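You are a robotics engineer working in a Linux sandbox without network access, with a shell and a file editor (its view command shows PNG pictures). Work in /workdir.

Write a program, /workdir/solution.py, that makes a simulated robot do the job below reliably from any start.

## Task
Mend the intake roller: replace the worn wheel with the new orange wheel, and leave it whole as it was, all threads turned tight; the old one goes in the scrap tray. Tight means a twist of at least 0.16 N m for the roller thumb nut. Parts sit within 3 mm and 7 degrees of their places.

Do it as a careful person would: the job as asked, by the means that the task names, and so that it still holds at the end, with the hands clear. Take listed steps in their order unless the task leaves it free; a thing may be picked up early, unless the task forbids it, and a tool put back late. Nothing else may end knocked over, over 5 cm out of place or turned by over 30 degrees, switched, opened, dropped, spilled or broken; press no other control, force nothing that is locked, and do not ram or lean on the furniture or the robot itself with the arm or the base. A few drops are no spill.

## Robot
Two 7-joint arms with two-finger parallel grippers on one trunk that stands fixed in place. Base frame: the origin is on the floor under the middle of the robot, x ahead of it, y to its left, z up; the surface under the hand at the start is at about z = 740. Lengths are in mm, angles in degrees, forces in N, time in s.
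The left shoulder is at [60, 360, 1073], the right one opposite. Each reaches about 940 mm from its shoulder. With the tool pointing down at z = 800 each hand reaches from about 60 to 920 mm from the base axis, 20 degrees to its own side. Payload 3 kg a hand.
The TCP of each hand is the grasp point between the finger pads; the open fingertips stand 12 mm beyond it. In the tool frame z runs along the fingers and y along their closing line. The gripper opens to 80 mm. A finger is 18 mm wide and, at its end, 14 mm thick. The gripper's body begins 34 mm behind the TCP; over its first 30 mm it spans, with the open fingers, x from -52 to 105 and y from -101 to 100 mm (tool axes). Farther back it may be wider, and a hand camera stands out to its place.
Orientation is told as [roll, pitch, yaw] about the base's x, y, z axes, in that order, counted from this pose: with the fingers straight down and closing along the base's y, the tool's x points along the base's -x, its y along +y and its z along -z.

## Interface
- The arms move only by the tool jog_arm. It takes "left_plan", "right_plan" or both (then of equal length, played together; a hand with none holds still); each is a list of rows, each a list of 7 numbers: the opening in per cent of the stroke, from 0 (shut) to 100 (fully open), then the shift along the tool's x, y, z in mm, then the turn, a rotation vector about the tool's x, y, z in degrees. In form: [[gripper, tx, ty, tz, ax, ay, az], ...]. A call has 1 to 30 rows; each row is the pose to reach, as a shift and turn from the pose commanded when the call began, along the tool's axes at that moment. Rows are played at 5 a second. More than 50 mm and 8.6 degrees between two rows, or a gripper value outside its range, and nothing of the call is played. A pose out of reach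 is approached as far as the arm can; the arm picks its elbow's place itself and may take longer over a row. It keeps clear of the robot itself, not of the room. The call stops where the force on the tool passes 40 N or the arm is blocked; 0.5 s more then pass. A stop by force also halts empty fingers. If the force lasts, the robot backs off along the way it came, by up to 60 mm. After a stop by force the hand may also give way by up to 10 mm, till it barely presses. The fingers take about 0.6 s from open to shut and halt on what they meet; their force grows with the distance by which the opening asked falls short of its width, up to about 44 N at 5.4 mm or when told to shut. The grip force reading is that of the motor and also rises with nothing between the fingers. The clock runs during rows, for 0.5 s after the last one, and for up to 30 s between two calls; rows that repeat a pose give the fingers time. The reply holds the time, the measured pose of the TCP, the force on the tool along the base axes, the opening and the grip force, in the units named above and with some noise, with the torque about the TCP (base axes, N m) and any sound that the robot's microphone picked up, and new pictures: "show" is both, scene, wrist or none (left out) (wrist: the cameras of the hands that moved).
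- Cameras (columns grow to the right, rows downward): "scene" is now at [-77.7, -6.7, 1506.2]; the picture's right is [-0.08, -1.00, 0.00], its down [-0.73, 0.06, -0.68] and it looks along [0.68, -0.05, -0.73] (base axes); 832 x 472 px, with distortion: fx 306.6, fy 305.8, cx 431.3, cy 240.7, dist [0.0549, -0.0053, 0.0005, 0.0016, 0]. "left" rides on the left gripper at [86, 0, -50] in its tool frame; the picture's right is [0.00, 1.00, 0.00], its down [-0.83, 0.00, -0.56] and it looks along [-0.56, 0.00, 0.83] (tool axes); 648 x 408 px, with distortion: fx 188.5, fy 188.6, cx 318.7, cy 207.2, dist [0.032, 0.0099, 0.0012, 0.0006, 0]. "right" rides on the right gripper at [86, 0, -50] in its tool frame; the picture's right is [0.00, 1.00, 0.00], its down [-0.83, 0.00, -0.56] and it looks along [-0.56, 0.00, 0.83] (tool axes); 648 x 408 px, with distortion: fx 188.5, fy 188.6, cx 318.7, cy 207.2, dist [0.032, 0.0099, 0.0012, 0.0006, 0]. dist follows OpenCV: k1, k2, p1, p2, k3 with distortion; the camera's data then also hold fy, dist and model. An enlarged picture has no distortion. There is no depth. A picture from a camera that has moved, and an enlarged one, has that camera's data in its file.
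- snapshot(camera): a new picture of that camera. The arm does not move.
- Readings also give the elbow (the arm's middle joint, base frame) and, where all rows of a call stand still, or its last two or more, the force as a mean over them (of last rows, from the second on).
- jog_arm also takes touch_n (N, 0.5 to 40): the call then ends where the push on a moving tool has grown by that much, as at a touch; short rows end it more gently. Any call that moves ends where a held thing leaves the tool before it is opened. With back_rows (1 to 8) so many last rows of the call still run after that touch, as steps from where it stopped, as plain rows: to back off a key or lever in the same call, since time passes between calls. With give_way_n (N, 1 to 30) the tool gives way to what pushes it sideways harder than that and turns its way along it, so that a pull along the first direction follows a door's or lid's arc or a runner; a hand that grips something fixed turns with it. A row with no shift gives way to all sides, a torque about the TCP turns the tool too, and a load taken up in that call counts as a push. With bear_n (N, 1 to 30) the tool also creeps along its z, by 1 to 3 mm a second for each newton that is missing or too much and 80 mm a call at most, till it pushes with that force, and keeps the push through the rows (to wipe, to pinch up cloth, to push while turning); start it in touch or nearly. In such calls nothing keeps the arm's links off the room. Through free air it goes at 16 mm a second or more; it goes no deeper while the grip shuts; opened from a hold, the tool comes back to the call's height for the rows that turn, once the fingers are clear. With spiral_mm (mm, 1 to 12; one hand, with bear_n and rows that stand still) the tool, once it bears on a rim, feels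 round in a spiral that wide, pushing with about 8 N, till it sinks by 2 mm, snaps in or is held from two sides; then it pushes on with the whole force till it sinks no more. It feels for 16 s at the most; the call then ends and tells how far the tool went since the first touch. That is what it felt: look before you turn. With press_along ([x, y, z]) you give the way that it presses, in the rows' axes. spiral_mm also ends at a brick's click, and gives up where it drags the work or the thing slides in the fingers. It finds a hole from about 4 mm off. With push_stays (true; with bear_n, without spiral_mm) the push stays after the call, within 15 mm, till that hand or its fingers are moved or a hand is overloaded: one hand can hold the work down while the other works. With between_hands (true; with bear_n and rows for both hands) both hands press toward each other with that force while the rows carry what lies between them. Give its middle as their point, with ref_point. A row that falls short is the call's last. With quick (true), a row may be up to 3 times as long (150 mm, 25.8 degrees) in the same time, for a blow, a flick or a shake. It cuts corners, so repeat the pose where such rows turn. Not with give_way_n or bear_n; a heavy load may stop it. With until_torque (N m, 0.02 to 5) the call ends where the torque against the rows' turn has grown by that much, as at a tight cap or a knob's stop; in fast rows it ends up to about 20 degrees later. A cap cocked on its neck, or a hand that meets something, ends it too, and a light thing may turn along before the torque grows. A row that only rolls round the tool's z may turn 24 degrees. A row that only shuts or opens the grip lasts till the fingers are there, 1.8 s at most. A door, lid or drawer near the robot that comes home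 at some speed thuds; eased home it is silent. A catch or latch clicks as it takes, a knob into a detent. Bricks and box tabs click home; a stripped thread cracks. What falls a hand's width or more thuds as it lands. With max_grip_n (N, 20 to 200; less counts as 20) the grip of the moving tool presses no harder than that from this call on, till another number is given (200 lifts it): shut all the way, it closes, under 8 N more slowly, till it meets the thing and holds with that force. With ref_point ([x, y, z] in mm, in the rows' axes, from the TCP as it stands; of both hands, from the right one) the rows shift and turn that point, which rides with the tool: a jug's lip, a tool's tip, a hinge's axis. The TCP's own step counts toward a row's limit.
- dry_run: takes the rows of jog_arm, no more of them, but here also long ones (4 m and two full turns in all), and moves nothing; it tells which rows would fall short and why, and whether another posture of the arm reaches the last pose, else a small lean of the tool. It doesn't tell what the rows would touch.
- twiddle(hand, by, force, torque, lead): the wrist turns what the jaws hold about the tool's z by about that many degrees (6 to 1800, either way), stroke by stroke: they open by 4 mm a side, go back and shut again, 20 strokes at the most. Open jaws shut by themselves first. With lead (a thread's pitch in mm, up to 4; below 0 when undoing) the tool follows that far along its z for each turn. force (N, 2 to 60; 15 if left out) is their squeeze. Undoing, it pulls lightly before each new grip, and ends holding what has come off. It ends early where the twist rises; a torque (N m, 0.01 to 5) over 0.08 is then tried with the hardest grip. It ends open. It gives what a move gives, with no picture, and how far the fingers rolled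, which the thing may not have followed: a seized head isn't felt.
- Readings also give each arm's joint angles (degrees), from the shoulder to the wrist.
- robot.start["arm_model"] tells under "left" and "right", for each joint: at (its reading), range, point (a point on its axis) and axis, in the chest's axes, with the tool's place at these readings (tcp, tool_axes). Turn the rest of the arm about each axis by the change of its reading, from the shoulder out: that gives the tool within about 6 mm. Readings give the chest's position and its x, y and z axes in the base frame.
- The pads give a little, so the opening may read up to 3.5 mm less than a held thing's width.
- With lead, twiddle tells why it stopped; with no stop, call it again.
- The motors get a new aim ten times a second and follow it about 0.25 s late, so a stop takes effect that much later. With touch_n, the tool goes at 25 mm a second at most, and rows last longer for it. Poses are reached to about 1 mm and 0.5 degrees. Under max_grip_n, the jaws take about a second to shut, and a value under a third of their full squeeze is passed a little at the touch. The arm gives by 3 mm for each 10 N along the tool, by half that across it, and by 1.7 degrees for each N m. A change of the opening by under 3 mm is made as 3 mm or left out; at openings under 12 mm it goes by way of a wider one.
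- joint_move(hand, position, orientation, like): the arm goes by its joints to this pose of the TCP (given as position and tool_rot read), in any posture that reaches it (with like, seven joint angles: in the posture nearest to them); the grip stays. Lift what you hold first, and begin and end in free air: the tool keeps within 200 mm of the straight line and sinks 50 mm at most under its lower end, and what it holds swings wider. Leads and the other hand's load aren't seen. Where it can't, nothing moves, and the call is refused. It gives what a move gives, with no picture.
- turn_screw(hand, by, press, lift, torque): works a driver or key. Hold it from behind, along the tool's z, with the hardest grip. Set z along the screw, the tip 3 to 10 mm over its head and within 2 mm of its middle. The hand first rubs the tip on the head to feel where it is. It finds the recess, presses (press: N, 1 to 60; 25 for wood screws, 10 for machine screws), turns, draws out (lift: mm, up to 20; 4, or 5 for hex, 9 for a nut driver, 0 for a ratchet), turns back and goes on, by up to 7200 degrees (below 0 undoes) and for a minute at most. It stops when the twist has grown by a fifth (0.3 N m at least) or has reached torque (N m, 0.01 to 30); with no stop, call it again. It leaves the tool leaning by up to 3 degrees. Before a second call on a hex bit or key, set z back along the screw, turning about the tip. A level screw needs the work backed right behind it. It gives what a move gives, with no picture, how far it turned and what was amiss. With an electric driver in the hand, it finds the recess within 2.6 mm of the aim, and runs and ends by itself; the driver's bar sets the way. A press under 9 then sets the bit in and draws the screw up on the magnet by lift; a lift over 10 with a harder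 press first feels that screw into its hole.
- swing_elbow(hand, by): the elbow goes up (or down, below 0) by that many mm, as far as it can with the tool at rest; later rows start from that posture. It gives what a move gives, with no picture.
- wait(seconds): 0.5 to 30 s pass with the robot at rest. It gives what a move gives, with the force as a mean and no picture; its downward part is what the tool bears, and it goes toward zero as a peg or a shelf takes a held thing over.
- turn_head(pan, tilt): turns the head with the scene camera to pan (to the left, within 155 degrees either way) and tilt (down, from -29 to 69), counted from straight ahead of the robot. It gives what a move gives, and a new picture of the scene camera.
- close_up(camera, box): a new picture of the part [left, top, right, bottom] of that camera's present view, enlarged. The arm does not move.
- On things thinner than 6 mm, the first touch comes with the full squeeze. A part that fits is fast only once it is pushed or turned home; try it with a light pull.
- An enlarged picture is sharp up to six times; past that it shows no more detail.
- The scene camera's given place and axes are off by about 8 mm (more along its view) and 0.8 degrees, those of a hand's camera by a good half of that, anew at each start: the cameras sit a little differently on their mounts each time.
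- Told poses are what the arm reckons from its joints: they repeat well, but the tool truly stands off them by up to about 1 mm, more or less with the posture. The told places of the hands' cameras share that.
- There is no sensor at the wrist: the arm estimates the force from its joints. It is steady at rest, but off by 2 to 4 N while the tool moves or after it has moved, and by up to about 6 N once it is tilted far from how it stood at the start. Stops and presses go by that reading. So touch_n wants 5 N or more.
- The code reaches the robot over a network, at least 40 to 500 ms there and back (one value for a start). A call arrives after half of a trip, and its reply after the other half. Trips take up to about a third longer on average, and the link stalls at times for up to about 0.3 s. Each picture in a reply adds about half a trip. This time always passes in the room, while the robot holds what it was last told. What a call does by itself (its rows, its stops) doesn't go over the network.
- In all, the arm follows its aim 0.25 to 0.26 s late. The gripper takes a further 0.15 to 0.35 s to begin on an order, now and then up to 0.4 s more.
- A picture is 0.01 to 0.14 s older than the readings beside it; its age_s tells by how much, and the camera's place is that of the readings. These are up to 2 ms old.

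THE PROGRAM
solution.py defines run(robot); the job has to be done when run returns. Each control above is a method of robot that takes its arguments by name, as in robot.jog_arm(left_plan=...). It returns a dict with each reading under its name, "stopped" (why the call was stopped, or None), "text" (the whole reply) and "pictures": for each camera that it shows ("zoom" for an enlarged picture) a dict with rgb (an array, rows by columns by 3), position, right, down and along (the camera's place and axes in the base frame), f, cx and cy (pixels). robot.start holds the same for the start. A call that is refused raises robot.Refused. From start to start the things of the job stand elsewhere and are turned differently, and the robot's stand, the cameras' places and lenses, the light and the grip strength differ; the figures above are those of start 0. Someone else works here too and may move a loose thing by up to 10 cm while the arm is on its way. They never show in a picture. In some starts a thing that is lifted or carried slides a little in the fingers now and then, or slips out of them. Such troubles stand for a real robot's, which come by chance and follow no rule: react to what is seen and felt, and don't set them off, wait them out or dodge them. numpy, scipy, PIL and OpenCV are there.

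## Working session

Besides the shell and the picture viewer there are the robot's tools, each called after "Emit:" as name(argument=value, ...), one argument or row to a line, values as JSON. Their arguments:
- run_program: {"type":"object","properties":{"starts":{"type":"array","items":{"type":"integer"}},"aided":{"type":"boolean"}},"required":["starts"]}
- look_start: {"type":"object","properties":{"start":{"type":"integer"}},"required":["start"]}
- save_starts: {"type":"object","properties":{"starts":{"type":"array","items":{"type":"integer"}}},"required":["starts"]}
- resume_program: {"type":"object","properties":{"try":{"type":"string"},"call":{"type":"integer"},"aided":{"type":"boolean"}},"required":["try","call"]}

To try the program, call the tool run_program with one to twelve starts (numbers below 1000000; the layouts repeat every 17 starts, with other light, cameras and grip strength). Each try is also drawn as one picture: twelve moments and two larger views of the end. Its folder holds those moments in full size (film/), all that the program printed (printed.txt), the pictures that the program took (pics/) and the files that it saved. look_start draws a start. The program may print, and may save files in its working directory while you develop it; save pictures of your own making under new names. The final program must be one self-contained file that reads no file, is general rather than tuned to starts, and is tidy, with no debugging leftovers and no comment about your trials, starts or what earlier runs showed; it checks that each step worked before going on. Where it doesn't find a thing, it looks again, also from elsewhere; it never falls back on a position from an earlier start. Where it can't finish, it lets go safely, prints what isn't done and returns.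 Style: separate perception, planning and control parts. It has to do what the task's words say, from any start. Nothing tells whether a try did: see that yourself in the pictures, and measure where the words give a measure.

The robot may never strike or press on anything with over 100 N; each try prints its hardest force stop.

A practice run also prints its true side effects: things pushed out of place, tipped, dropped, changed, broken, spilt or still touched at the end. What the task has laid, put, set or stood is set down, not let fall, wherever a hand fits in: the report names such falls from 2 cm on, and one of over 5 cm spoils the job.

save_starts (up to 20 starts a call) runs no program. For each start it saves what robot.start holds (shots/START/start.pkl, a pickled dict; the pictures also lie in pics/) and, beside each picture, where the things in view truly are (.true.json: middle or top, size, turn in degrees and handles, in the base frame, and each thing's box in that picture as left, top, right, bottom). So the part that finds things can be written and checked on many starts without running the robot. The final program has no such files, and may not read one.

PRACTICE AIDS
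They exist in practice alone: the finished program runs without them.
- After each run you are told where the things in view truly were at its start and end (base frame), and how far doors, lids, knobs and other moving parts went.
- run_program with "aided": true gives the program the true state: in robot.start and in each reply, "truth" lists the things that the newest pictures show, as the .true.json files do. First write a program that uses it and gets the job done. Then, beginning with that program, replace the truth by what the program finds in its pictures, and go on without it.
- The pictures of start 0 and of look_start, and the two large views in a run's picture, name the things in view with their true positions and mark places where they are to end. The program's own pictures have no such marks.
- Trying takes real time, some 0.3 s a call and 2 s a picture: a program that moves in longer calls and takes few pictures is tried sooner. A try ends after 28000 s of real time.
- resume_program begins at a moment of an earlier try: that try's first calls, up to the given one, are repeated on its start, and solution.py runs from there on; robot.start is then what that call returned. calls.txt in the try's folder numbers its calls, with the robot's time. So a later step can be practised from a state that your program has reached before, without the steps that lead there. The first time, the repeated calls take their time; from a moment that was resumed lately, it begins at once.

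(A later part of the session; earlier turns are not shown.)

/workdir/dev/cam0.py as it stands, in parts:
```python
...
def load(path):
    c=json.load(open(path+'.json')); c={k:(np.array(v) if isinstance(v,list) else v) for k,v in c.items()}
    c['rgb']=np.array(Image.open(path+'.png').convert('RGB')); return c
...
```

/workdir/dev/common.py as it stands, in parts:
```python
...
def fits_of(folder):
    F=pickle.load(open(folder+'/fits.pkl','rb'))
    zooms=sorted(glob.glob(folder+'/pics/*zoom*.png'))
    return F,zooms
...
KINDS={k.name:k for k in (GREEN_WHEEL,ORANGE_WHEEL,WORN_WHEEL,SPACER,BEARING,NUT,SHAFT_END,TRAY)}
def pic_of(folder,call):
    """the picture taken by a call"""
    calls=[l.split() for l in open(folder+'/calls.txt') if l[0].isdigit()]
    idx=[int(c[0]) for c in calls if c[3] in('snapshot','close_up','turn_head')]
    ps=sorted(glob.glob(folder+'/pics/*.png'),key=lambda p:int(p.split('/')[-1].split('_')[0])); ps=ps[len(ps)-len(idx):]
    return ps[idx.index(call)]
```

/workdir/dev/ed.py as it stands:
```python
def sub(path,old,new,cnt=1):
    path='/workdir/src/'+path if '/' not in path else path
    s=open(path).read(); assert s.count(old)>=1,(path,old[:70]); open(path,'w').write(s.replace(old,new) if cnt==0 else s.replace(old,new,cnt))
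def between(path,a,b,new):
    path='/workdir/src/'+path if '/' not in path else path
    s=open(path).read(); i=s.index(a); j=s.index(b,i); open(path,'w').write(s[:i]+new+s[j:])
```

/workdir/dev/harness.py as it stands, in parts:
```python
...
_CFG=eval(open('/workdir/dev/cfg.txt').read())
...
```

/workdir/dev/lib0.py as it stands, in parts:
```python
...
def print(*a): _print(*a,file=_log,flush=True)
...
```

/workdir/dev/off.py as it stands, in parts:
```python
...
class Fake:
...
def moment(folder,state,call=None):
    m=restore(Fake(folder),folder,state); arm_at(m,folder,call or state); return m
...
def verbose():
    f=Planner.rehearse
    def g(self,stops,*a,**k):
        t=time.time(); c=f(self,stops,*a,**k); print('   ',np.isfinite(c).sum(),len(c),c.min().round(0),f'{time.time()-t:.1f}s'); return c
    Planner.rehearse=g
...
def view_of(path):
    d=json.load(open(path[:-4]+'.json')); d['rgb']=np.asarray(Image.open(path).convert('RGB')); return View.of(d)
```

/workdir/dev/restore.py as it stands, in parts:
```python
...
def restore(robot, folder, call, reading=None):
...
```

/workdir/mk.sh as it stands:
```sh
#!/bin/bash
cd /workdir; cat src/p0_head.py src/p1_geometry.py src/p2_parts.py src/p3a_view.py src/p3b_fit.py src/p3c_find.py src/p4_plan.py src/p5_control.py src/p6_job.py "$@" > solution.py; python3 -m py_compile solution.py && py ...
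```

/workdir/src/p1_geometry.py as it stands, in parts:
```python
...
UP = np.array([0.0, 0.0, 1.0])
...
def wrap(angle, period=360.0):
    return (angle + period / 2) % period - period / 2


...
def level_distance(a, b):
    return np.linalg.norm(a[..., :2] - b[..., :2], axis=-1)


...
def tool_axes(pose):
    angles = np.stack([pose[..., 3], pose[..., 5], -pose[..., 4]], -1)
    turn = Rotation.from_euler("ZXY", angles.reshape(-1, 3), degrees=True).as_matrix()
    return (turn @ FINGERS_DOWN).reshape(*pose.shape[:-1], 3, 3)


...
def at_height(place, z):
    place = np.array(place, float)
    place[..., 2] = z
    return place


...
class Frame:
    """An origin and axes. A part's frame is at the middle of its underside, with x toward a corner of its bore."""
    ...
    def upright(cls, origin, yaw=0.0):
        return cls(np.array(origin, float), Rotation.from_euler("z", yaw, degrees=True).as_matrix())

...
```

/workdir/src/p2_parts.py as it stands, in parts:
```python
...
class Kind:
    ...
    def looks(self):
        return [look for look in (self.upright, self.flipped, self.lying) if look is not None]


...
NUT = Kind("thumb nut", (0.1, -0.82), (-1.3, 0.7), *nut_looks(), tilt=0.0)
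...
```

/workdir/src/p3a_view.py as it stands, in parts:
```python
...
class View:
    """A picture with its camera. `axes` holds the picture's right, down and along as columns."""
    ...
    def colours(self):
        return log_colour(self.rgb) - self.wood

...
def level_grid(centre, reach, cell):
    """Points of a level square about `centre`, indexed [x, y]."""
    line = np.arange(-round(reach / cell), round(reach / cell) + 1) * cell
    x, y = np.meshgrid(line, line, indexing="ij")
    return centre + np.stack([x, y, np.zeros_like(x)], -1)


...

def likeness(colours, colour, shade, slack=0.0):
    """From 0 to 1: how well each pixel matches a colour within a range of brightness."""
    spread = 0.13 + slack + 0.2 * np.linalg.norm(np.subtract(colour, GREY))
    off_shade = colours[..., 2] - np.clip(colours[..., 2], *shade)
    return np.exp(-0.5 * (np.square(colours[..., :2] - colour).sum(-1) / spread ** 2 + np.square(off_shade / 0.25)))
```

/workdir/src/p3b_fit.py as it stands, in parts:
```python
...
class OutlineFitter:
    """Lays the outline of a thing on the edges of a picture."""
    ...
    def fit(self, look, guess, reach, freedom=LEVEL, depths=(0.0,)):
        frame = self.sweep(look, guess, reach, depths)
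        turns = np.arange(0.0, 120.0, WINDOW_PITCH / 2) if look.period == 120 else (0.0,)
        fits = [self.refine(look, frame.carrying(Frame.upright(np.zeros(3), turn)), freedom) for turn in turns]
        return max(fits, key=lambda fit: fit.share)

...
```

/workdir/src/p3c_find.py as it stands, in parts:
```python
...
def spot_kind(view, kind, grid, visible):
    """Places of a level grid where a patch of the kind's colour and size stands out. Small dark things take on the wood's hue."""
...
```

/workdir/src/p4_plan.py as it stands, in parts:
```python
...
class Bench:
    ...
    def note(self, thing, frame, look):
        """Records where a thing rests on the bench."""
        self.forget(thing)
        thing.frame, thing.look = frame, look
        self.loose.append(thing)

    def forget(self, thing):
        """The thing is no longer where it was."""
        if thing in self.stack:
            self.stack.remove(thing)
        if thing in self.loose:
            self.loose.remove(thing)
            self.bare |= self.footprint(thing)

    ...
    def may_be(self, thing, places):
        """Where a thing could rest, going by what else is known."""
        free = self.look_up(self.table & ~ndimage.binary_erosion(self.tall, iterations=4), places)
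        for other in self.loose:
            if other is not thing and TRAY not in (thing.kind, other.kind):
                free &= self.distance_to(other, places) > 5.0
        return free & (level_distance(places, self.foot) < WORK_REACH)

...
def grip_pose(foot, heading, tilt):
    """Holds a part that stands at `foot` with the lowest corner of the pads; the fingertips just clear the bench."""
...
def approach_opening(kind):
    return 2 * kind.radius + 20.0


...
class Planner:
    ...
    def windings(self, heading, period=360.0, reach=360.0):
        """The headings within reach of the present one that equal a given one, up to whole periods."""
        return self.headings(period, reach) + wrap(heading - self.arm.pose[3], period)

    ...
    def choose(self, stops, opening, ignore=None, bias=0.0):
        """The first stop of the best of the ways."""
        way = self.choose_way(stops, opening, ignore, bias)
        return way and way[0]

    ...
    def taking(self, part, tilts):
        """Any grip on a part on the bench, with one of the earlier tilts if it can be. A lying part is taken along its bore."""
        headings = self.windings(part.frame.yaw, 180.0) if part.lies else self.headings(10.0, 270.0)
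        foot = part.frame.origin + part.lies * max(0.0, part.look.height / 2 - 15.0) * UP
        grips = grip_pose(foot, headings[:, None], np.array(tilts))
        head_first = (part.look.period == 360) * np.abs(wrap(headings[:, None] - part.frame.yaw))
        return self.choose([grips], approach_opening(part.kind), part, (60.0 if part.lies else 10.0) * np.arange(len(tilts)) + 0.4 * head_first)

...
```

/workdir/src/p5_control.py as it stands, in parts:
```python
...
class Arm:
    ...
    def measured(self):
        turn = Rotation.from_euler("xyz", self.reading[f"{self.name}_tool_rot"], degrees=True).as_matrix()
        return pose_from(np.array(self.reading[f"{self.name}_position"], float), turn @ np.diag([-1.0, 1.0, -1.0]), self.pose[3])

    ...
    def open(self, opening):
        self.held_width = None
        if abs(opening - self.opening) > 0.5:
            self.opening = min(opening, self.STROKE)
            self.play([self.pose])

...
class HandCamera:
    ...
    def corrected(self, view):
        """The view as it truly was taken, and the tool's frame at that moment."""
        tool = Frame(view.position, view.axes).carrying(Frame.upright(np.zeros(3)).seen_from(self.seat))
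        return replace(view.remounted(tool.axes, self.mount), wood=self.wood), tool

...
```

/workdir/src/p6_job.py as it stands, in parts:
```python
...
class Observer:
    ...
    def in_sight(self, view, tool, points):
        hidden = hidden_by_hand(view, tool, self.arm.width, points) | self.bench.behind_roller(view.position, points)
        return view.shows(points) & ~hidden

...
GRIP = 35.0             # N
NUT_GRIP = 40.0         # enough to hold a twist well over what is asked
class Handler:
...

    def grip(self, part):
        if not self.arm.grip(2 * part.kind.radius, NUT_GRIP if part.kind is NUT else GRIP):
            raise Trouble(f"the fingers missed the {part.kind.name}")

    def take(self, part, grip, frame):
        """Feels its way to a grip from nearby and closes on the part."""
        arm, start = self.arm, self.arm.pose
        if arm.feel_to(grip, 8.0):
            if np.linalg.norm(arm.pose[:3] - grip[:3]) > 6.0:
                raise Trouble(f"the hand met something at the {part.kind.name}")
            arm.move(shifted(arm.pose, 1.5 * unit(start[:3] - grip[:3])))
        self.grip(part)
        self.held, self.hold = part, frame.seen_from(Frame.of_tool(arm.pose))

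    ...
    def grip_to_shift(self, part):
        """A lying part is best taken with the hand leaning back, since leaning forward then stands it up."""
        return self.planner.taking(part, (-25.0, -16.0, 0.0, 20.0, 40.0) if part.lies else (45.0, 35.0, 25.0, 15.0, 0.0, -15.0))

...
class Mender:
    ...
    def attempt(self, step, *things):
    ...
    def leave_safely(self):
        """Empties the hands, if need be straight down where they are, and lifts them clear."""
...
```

```bash
cd /workdir; cat > dev/t1.py <<'E'
exec(open('dev/common.py').read())
import collections,random
random.seed(1)
def ok(f):
    t=f['truth']
    if not t: return None
    c=f['fit'][0]; e=np.hypot(*(c-np.array(t.get('centre') or t['top']))[:2])
    K=KINDS[f['kind']]; lying=K.looks[f['look']] is K.lying
    tl=t.get('tilt') or 0
    if e<5 and (60<tl<120)==lying: return True
    if e>40: return False
allf=[]
for folder in sorted(glob.glob('runs/02[89]_*')+glob.glob('runs/030_*')):
    try: F,z=fits_of(folder)
    except Exception: continue
    for f in F:
        if f['tag']=='identify' and f['kind']!='scrap tray':
            K=KINDS[f['kind']]
            if K.looks[f['look']] is K.lying or f['kind']=='worn wheel' and f['look']==0:
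                f['folder']=folder; f['png']=z[f['zoom']]; allf.append(f)
G=collections.defaultdict(list)
for f in allf:
    if ok(f) is not None: G[f['kind'],f['look'],ok(f)].append(f)
for k in sorted(G):
    fs=G[k]; random.shuffle(fs); fs=sorted(fs,key=lambda f:-f['fit'][2])[:8]+fs[:10] if not k[2] else fs[:18]
    res=[]
    for f in fs:
        v=View(rgb=np.asarray(Image.open(f['png']).convert('RGB'),np.float32),**f['view']); K=KINDS[f['kind']]; row=[]
        for sig in (None,0.05):
            F=OutlineFitter(v,K)
            if sig: F.face=F.face*(1-np.exp(-0.5*np.square(v.colours()[...,:2]/sig).sum(-1))).astype(np.float32)
            row.append(F.fit(K.looks[f['look']],Frame(*f['guess']),10.).share)
        res.append(row)
    res=np.array(res); print(k,len(res),'old',np.percentile(res[:,0],[0,20,50,80,100]),'new',np.percentile(res[:,1],[0,20,50,80,100]),flush=True)
E
time python3 dev/t1.py
```

```text
('bearing', 2, False) 8 old [0.29 0.29 0.32 0.43 0.47] new [0.29 0.29 0.32 0.43 0.47]
('green wheel', 2, False) 2 old [0.03 0.03 0.03 0.03 0.03] new [0.03 0.03 0.03 0.03 0.03]
('orange wheel', 2, False) 18 old [0.   0.   0.21 0.3  0.35] new [0.   0.   0.22 0.3  0.35]
('spacer', 1, False) 18 old [0.24 0.33 0.38 0.5  0.64] new [0.24 0.33 0.38 0.5  0.64]
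('spacer', 1, True) 18 old [0.62 0.7  0.92 0.99 1.  ] new [0.62 0.7  0.92 0.99 1.  ]
('thumb nut', 2, False) 18 old [0.   0.13 0.49 0.55 0.57] new [0.   0.13 0.49 0.55 0.57]
('thumb nut', 2, True) 5 old [0.78 0.8  0.82 0.83 0.83] new [0.79 0.82 0.83 0.83 0.84]
('worn wheel', 0, False) 18 old [0.02 0.07 0.13 0.14 0.16] new [0.02 0.03 0.07 0.12 0.16]
('worn wheel', 0, True) 18 old [0.96 1.   1.   1.   1.  ] new [0.96 1.   1.   1.   1.  ]
('worn wheel', 2, False) 18 old [0.01 0.12 0.22 0.4  0.42] new [0.   0.01 0.09 0.13 0.36]
('worn wheel', 2, True) 9 old [0.21 0.32 0.45 0.54 0.78] new [0.84 0.84 0.89 0.93 0.94]
real	2m30.725s
user	2m25.287s
sys	0m3.433s
```

```bash
cd /workdir; cat > dev/t1.py <<'E'
exec(open('/workdir/dev/off.py').read())
import collections
_l=likeness
def mk(sig):
    def l(colours,colour,shade,slack=0.0):
        r=_l(colours,colour,shade,slack)
        return r*(1-np.exp(-0.5*np.square(colours[...,:2]/sig).sum(-1))) if sig else r
    return l
def rank(H,view,tool,t,place):
    global likeness
    b=H.bench; grid=level_grid(at_height(view.position,b.foot[2]+0.6*t.kind.height),450.,2.5); vis=H.observer.in_sight(view,tool,grid); out=[]
    for sig in (0,0.05,0.08):
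        likeness=mk(sig)
        pl=np.reshape(spot_kind(view,t.kind,grid,vis),(-1,3)); pl=pl[b.may_be(t,pl)][:20]
        out.append(next((k for k,q in enumerate(pl) if level_distance(q,place)<tol),99))
    return out
folder='runs/030_start18'; m=restore(Fake(folder),folder,170); H=m.main; t=m.parts[0]; m.bench.forget(t)
calls=[l.split() for l in open(folder+'/calls.txt') if l[0].isdigit()]
tol=30
for c in calls:
    n=int(c[0])
    if c[3]=='snapshot' and 197<n<345:
        view,tool=H.observer.camera.corrected(view_of(pic_of(folder,n))); p=np.array([679. if n<260 else 671,176,750])
        if H.observer.in_sight(view,tool,p[None]).all(): print(n,int(level_distance(p,view.position)),rank(H,view,tool,t,p),m.bench.may_be(t,p[None]))
C=pickle.load(open('/tmp/spot_cases.pkl','rb')); R=collections.defaultdict(list); tol=11
for folder,n,p,a,i in C[::2]:
    m=restore(Fake(folder),folder,a); H=m.main; t=[*m.parts,m.new_wheel][i]
    view,tool=H.observer.camera.corrected(view_of(p)); m.bench.forget(t)
    R[t.kind.name].append(rank(H,view,tool,t,t.frame.origin))
for k in R:
    r=np.array(R[k]); print(k,len(r),'rank0',(r==0).mean(0).round(2).tolist(),'<4',(r<4).mean(0).round(2).tolist())
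E
time python3 dev/t1.py
```

```text
Traceback (most recent call last):
  File "/workdir/dev/t1.py", line 23, in <module>
    view,tool=H.observer.camera.corrected(view_of(pic_of(folder,n))); p=np.array([679. if n<260 else 671,176,750])
                                                  ^^^^^^
NameError: name 'pic_of' is not defined

real	0m0.753s
user	0m0.716s
sys	0m0.139s
```

```bash
cd /workdir; sed -n '/^def pic_of/,$p' dev/common.py >> dev/off.py; time python3 dev/t1.py
```

```text
205 274 [7, 0, 0] [ True]
211 221 [9, 0, 0] [ True]
217 111 [7, 0, 0] [ True]
223 148 [9, 0, 0] [ True]
229 279 [3, 0, 0] [ True]
245 22 [6, 0, 0] [ True]
257 149 [3, 1, 4] [ True]
264 104 [7, 0, 0] [ True]
270 49 [7, 0, 0] [ True]
282 127 [16, 2, 99] [ True]
288 102 [10, 1, 2] [ True]
306 180 [7, 0, 0] [ True]
312 342 [14, 0, 0] [ True]
324 303 [5, 0, 0] [ True]
330 519 [1, 6, 8] [ True]
thumb nut 50 rank0 [0.92, 0.92, 0.92] <4 [0.98, 0.98, 0.98]
green wheel 16 rank0 [1.0, 1.0, 1.0] <4 [1.0, 1.0, 1.0]
bearing 38 rank0 [0.42, 0.39, 0.37] <4 [0.68, 0.76, 0.66]
worn wheel 21 rank0 [0.95, 1.0, 0.95] <4 [1.0, 1.0, 0.95]
spacer 45 rank0 [0.8, 0.8, 0.76] <4 [0.96, 0.96, 0.93]
orange wheel 24 rank0 [1.0, 1.0, 1.0] <4 [1.0, 1.0, 1.0]
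real	0m56.708s
user	0m52.679s
sys	0m3.972s
```

```bash
cd /workdir; cat > /tmp/e.py <<'E'
exec(open('dev/ed.py').read())
between('src/p3a_view.py','def likeness','@@END@@','') if False else None
sub('src/p3a_view.py','''    """From 0 to 1: how well each pixel matches a colour within a range of brightness."""''','''    """From 0 to 1: how well each pixel matches a colour within a range of brightness. The wood's own hue matches none."""''')
sub('src/p3a_view.py','''    return np.exp(-0.5 * (np.square(colours[..., :2] - colour).sum(-1) / spread ** 2 + np.square(off_shade / 0.25)))''',
'''    not_wood = 1 - np.exp(-0.5 * np.square(colours[..., :2] / 0.05).sum(-1))
    return not_wood * np.exp(-0.5 * (np.square(colours[..., :2] - colour).sum(-1) / spread ** 2 + np.square(off_shade / 0.25)))''')
sub('src/p4_plan.py','''A lying part is taken along its bore."""
        headings = self.windings(part.frame.yaw, 180.0) if part.lies else self.headings(10.0, 270.0)
        foot = part.frame.origin + part.lies * max(0.0, part.look.height / 2 - 15.0) * UP
        grips = grip_pose(foot, headings[:, None], np.array(tilts))
        head_first = (part.look.period == 360) * np.abs(wrap(headings[:, None] - part.frame.yaw))
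        return self.choose([grips], approach_opening(part.kind), part, (60.0 if part.lies else 10.0) * np.arange(len(tilts)) + 0.4 * head_first)''',
'''A lying part is best taken along its bore."""
        headings, foot, bias = self.headings(10.0, 270.0)[:, None], part.frame.origin, 10.0 * np.arange(len(tilts))
        if part.lies:
            headings = self.windings(part.frame.yaw, 90.0)[:, None]
            foot = foot + max(0.0, part.look.height / 2 - 15.0) * UP
            off_bore = np.abs(wrap(headings - part.frame.yaw, part.look.period))
            bias = 6.0 * bias + 0.4 * off_bore + 600.0 * np.isclose(off_bore, 90.0)
        return self.choose([grip_pose(foot, headings, np.array(tilts))], approach_opening(part.kind), part, bias)''')
sub('src/p6_job.py','''    def grip(self, part):
        if not self.arm.grip(2 * part.kind.radius, NUT_GRIP if part.kind is NUT else GRIP):''','''    def grip(self, part, by_faces=False):
        if not self.arm.grip(part.kind.height if by_faces else 2 * part.kind.radius, NUT_GRIP if part.kind is NUT else GRIP):''')
sub('src/p6_job.py','''        self.grip(part)
        self.held, self.hold = part, frame''','''        self.grip(part, by_faces=abs(frame.axes[:, 2] @ tool_axes(grip)[:, 1]) > 0.7)
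        self.held, self.hold = part, frame''')
E
python3 /tmp/e.py; cat > dev/t1.py <<'E'
exec(open('/workdir/dev/off.py').read())
folder='runs/030_start18'; m=moment(folder,170,186); H=m.main; t=m.parts[0]
m.bench.note(t,Frame.upright(np.array([679.,175.,m.bench.foot[2]]),87.5),t.kind.lying); verbose()
print(H.grip_to_shift(t), m.helper.grip_to_shift(t))
E
python3 dev/t1.py; cat dev/restore.py | head -40
```

```text
    1 45 151.0 0.1s
    0 45 inf 0.1s
[678.7 175.  767.6  -2.5  40.    0. ] None

# ======== restoring a recorded moment (development only)
import pickle, re
def restore(robot, folder, call, reading=None):
    st=pickle.load(open(f'{folder}/state{call}.pkl','rb'))
    m=Mender(robot); allt=[*m.parts,m.new_wheel,m.tray]; b=m.bench
    for t,d in zip(allt,st['things']):
        for k,v in d.items():
            if k=='kind': continue
            setattr(t,k,t.kind.looks[v] if k=='look' else (v and Frame(*v)) if k=='frame' else v)
    b.centre_on(st['bench']['foot']); vars(b).update(st['bench']); b.stack=[allt[i] for i in st['stack']]; b.loose=[allt[i] for i in st['loose']]
    if st['main']!=m.main.arm.name: m.main,m.helper=m.helper,m.main
    m.laid_in_tray=st['laid']
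    for h in (m.main,m.helper):
        a=st['arms'][h.arm.name]; h.arm.pose,h.arm.opening=a['pose'],a['opening']; h.observer.camera.mount,h.observer.camera.wood=a['mount'],a['wood']
        if reading: h.arm.reading=reading
    return m
def arm_at(m,folder,call):
    for h in (m.main,m.helper):
        ls=[l for l in open(folder+'/moves.txt') if int(l.split()[0])<=call and l.split()[2]==h.arm.name]
        if not ls: continue
        v=[eval(x) for x in re.findall(r'\[[-\d., ]+\]',ls[-1])]; n=h.arm.name
        h.arm.reading={n+'_position':v[-5],n+'_tool_rot':v[-4],n+'_joint angles':v[-1],n+'_opening':80.0}; h.arm.pose=h.arm.measured()
```

```bash
cd /workdir; grep -l 'restore(' dev/*.py runs/*/solution.py | tail; ls runs | grep -v '_start' | tail -5; cat dev/sum.sh; sed -n '186,199p' runs/030_start18/calls.txt | cut -c1-60 | tr '\n' ';'
```

```text
dev/off.py
dev/restore.py
dev/t_spot.py
dev/t_spot2.py
#!/bin/bash
# compact summary of a run: dev/sum.sh 018
for d in $(ls -d /workdir/runs/$1_start* | sort -t t -k4 -n); do
  echo "== ${d##*_}: $(grep ' END' $d/log.txt | cut -c1-250) | $(grep -h 'Stopped\|mended' $d/printed.txt | cut -c1-110)"
  grep -h 'heard\|TROUBLE\|NOTE' $d/log.txt | cut -c1-170 | head -${2:-8}
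done
186 295.6 s jog_arm;187 297.4 s jog_arm;188 299.0 s jog_arm;189 301.0 s jog_arm;190 301.1 s close_up;191 301.4 s close_up;192 306.0 s jog_arm;193 306.3 s close_up;194 306.6 s close_up;195 312.5 s jog_arm;196 312.6 s close_up;197 313.0 s close_up;198 315.2 s jog_arm;199 315.3 s snapshot;
```

```bash
cd /workdir; cat > dev/resume.py <<'E'

def _run(robot):
    folder=_CFG['folder']; now=robot.start; robot.start=pickle.load(open(folder+'/start.pkl','rb'))
    m=restore(robot,folder,_CFG['state'],now)
    for h in (m.main,m.helper): h.arm.pose=h.arm.measured(); h.arm.opening=min(80.,h.arm.width)
    exec(_CFG.get('prep',''))
    steps=m.steps()
    for name,step,thing in steps[_CFG['first']:_CFG.get('last',99)]:
        try: m.attempt(step,*[thing]*(thing is not None))
        except Trouble as t: m.leave_safely(); print('Stopped',t,name); return
    print('mended')
E
cat > dev/cfg.txt <<'E'
dict(folder='/workdir/runs/030_start18',state=170,first=9,last=10,prep='w=m.parts[0]; m.bench.forget(w); w.frame=Frame.upright(np.array([488.,169,740])); w.fell=True')
E
./mk.sh dev/harness.py dev/restore.py dev/resume.py
```

```text
(no output)
```

Emit:
resume_program(
  try="030_start18",
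  call=189,
  aided=true,
)

```text
start 18: the program ran to its end; ended at 474 s after 103 calls; force stops 0; side effects: rol worn was dropped, not set down; picture: runs/031_start18/film.png
truly, at the start (base frame, mm): roller pulley middle [505.0, 70.0, 787.0], turned -90.0 degrees; green wheel middle [505.0, 70.0, 826.0], turned -90.0 degrees; orange wheel middle [582.0, -66.0, 746.0], turned -29.0 degrees; green wheel middle [505.0, 70.0, 901.0], turned -90.0 degrees; roller spacer middle [505.0, 70.0, 920.0], turned -90.0 degrees; roller bearing middle [505.0, 70.0, 937.0], turned -90.0 degrees; roller thumb nut middle [505.0, 70.0, 950.0], turned -90.0 degrees; worn wheel middle [505.0, 70.0, 864.0], turned -90.0 degrees; rol scrap top [486.0, 199.0, 744.0], turned -65.0 degrees; relay middle [559.0, -260.0, 765.0], turned 0.0 degrees; orange breaker middle [503.0, -260.0, 764.0], turned 0.0 degrees; orange breaker middle [463.0, -260.0, 764.0], turned 0.0 degrees; fuse pack middle [505.0, 375.0, 749.0], turned -4.0 degrees
truly, at the end (base frame, mm): roller bearing middle [505.0, 70.0, 775.0], turned -90.0 degrees; roller pulley middle [505.0, 70.0, 787.0], turned -90.0 degrees; roller spacer middle [505.0, 70.0, 807.0], turned -90.0 degrees; green wheel middle [505.0, 70.0, 826.0], turned -90.0 degrees; roller spacer middle [505.0, 70.0, 845.0], turned -90.0 degrees; orange wheel middle [582.0, -66.0, 746.0], turned -29.0 degrees; roller spacer middle [356.0, 9.0, 752.0], turned 170.0 degrees; green wheel middle [415.0, -111.0, 746.0], turned -70.0 degrees; roller spacer middle [386.0, 68.0, 752.0], turned -170.0 degrees; roller bearing middle [477.0, -51.0, 745.0], turned -169.0 degrees; roller thumb nut middle [415.0, -21.0, 747.0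], turned 7.0 degrees; worn wheel middle [484.0, 199.0, 750.0], turned -3.0 degrees; rol scrap top [486.0, 198.0, 744.0], turned -65.0 degrees; scrap tray middle [486.0, 198.0, 754.0], turned -65.0 degrees; fuse pack middle [505.0, 375.0, 749.0], turned -4.0 degrees; shim tin middle [395.0, 375.0, 749.0], turned -102.0 degrees
truly, parts that move: green spares carton right side turns from 90 (shut) to 0 (open) degrees: 0 at the start, 0 to 0 on the way, 0 at the end; green spares carton right back ear turns from 90 (shut) to 0 (open) degrees: 0 at the start, 0 to 0 on the way, 0 at the end; green spares carton right front ear turns from 90 (shut) to 0 (open) degrees: -0 at the start, -0 to -0 on the way, -0 at the end; green spares carton right lid wing turns from 90 (shut) to 0 (open) degrees: 0 at the start, 0 to 0 on the way, 0 at the end
mended
```

```bash
cd /workdir; grep -v 'share 0\.[0-4]\| plan ' runs/031_start18/log.txt | cut -c1-170 | head -60
```

```text
[0] t=0 STEP scrap worn wheel
[9] t=312.9    level worn wheel None
[30] t=338.9    identify worn wheel 2 [679.4 175.  739.4] yaw 87.5 lean 0.0 share 0.93 err [ 0.4 -1.  -0.2] tilt 90
[32] t=345.0    identify worn wheel 2 [679.6 174.4 739.7] yaw 87.3 lean 0.0 share 0.85 err [ 0.6 -1.6  0.1] tilt 90
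[35] t=349.6    identify scrap tray 0 [484.8 197.2 737.4] yaw 25.0 lean 0.0 share 0.96 err [-1.2 -0.8  6.9] tilt None
[50] t=368.5    identify worn wheel 2 [679.  173.9 738. ] yaw 87.5 lean 0.0 share 0.86 err [-0.  -2.1 -1.6] tilt 90
[53] t=371.1    identify worn wheel 2 [679.2 174.1 739.8] yaw 87.4 lean 0.0 share 0.95 err [ 0.2 -1.9  0.2] tilt 90
[53] t=371.1 NOTE shift left worn wheel
[53] t=371.1    pick left worn wheel [678.9 174.1 767.6  -2.6  40.    0. ]
[56] t=383.4    identify worn wheel 2 [678.7 174.8 739.1] yaw 87.5 lean 0.0 share 0.91 err [-0.3 -1.2 -0.5] tilt 90
[58] t=386.8    felt False [1.5 0.2 0.8]
[62] t=401.4    felt True [1.2 0.9 6.9]
[65] t=404.3    identify worn wheel 2 [629.1 185.3 739.9] yaw 42.4 lean 0.0 share 0.99 err [ 1.1 -1.7  0.3] tilt 90
[67] t=409.4    identify worn wheel 2 [628.4 185.8 739.6] yaw 42.4 lean 0.0 share 0.97 err [ 0.4 -1.2 -0. ] tilt 90
[70] t=414.0    identify worn wheel 2 [628.3 186.3 739.6] yaw 42.5 lean 0.0 share 0.95 err [ 0.3 -0.7 -0. ] tilt 90
[70] t=414.0 NOTE shift left worn wheel
[70] t=414.0    pick left worn wheel [629.5 187.5 767.3 222.5 -25.    0. ]
[72] t=420.7    identify worn wheel 2 [628.6 187.  740. ] yaw 42.4 lean 0.0 share 0.95 err [0.6 0.  0.4] tilt 90
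[74] t=424.1    felt False [-0.  -0.9 -0.2]
[78] t=434.8    felt True [ 0.4 -0.8  9. ]
[81] t=437.0    identify worn wheel 0 [327.5 129.5 738.4] yaw -23.0 lean 0.0 share 0.98 err [ 0.5 -0.5 -1.3] tilt 0
[81] t=437.0    identify worn wheel 1 [327.5 129.5 738.5] yaw 35.2 lean 0.0 share 0.77 err [ 0.5 -0.5 -1.1] tilt 0
[83] t=443.3    identify worn wheel 0 [328.2 129.1 738.8] yaw -22.9 lean 0.0 share 0.97 err [ 1.2 -0.9 -0.8] tilt 0
[83] t=443.3    identify worn wheel 1 [328.2 129.1 738.9] yaw 35.7 lean 0.0 share 0.77 err [ 1.2 -0.9 -0.8] tilt 0
[86] t=449.2    identify worn wheel 0 [327.3 128.4 738. ] yaw -22.9 lean 0.0 share 0.98 err [ 0.3 -1.6 -1.7] tilt 0
[86] t=449.2    pick left worn wheel [327.9 129.2 757.1 232.4  45.    0. ]
[88] t=453.1    identify worn wheel 0 [327.5 129.6 738.5] yaw -22.9 lean 0.0 share 1.00 err [ 0.5 -0.4 -1.1] tilt 0
[90] t=456.5    felt False [-0.7 -0.6  0. ]
[93] t=460.9    see_in_hand worn wheel 0 [326.7 129.5 976.8] yaw -22.8 lean 0.2 share 0.97 err [ 0.7 -0.5 -1.9] tilt 0
[93] t=460.9    hold shift 1.2 lean 0.3 raw [-2.5 -0.7  0.5]
[95] t=467.3    felt True [-0.8 -0.5  7.1]
[100] t=472.2    identify scrap tray 0 [485.6 196.2 739. ] yaw 24.9 lean 0.0 share 0.90 err [-0.4 -1.8  8.5] tilt None
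[103] t=473.8    identify worn wheel 0 [484.3 197.6 742.3] yaw -3.2 lean 0.0 share 0.97 err [ 0.3 -1.4 -1.3] tilt 0
[103] t=473.8 END
```

```bash
cd /workdir; echo 'dict()' > dev/cfg.txt; ./mk.sh dev/harness.py; cat src/p0_head.py src/p1_geometry.py
```

```text
"""Mend the intake roller: strip the shaft down to the worn wheel, swap it, rebuild.

The thumb nut is worked from above. Every other part is held by its rim with the
hand leaning 45 degrees: the shaft then passes between the gripper's body and its
camera, and the same hold still reaches the bench.

Units: mm, degrees, N, N m. Places are in the base frame unless said otherwise.
"""
from contextlib import suppress
from dataclasses import dataclass, replace

import cv2
import numpy as np
from scipy import ndimage, optimize
from scipy.spatial import ConvexHull
from scipy.spatial.transform import Rotation


# ---------------------------------------------------------------- geometry

UP = np.array([0.0, 0.0, 1.0])
FINGERS_DOWN = np.diag([1.0, -1.0, -1.0])


class Trouble(Exception):
    """A step did not work."""


def wrap(angle, period=360.0):
    return (angle + period / 2) % period - period / 2


def unit(vectors):
    return vectors / (np.linalg.norm(vectors, axis=-1, keepdims=True) + 1e-9)


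def direction(heading):
    angle = np.radians(heading)
    return np.stack([np.cos(angle), np.sin(angle), np.zeros_like(angle)], -1)


def level_distance(a, b):
    return np.linalg.norm(a[..., :2] - b[..., :2], axis=-1)


def pose_at(position, heading, tilt, bank=0.0):
    """Poses of the TCP are arrays [x, y, z, heading, tilt, bank], one or many.

    The camera's side of the hand faces `heading`, the fingers lean that way by `tilt`, and
    `bank` slants their closing line. Headings are not wrapped, so they tell the way to turn.
    """
    return np.stack(np.broadcast_arrays(*np.moveaxis(position, -1, 0), heading, tilt, bank), -1).astype(float)


def tool_axes(pose):
    angles = np.stack([pose[..., 3], pose[..., 5], -pose[..., 4]], -1)
    turn = Rotation.from_euler("ZXY", angles.reshape(-1, 3), degrees=True).as_matrix()
    return (turn @ FINGERS_DOWN).reshape(*pose.shape[:-1], 3, 3)


def pose_from(position, axes, near_heading):
    heading, bank, pitch = Rotation.from_matrix(axes @ FINGERS_DOWN).as_euler("ZXY", degrees=True)
    return pose_at(position, near_heading + wrap(heading - near_heading), -pitch, bank)


def shifted(pose, by=(0.0, 0.0, 0.0), turn=0.0):
    return pose + pose_at(np.asarray(by, float), turn, 0.0)


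def at_height(place, z):
    place = np.array(place, float)
    place[..., 2] = z
    return place


def steps_between(start, goal, step, turn=8.0):
    """Evenly spaced poses after `start` up to `goal`; many pairs share one count."""
    way = goal - start
    slant = np.sin(np.radians(max(np.abs(start[..., 5]).max(), np.abs(goal[..., 5]).max())))
    angle = np.sqrt(np.square(way[..., 3:]).sum(-1) + 2 * slant * np.abs(way[..., 3] * way[..., 4])).max()
    count = max(1, int(np.ceil(max(np.linalg.norm(way[..., :3], axis=-1).max() / step, angle / turn))))
    return [start + way * k / count for k in range(1, count + 1)]


@dataclass(frozen=True)
class Frame:
    """An origin and axes. A part's frame is at the middle of its underside, with x toward a corner of its bore."""
    origin: np.ndarray
    axes: np.ndarray

    @classmethod
    def upright(cls, origin, yaw=0.0):
        return cls(np.array(origin, float), Rotation.from_euler("z", yaw, degrees=True).as_matrix())

    @classmethod
    def of_tool(cls, pose):
        return cls(pose[:3], tool_axes(pose))

    @property
    def yaw(self):
        return float(np.degrees(np.arctan2(self.axes[1, 0] - self.axes[0, 1], self.axes[0, 0] + self.axes[1, 1])))

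    @property
    def lean(self):
        return float(np.degrees(np.arccos(np.clip(self.axes[2, 2], -1, 1))))

    def place(self, points):
        return self.origin + points @ self.axes.T

    def moved(self, change):
        """Shifted by change[:3] and turned about its origin by the rotation vector change[3:]."""
        return Frame(self.origin + change[:3], Rotation.from_rotvec(change[3:], degrees=True).as_matrix() @ self.axes)

    def carrying(self, inner):
        return Frame(self.place(inner.origin), self.axes @ inner.axes)

    def seen_from(self, outer):
        return Frame((self.origin - outer.origin) @ outer.axes, outer.axes.T @ self.axes)
```

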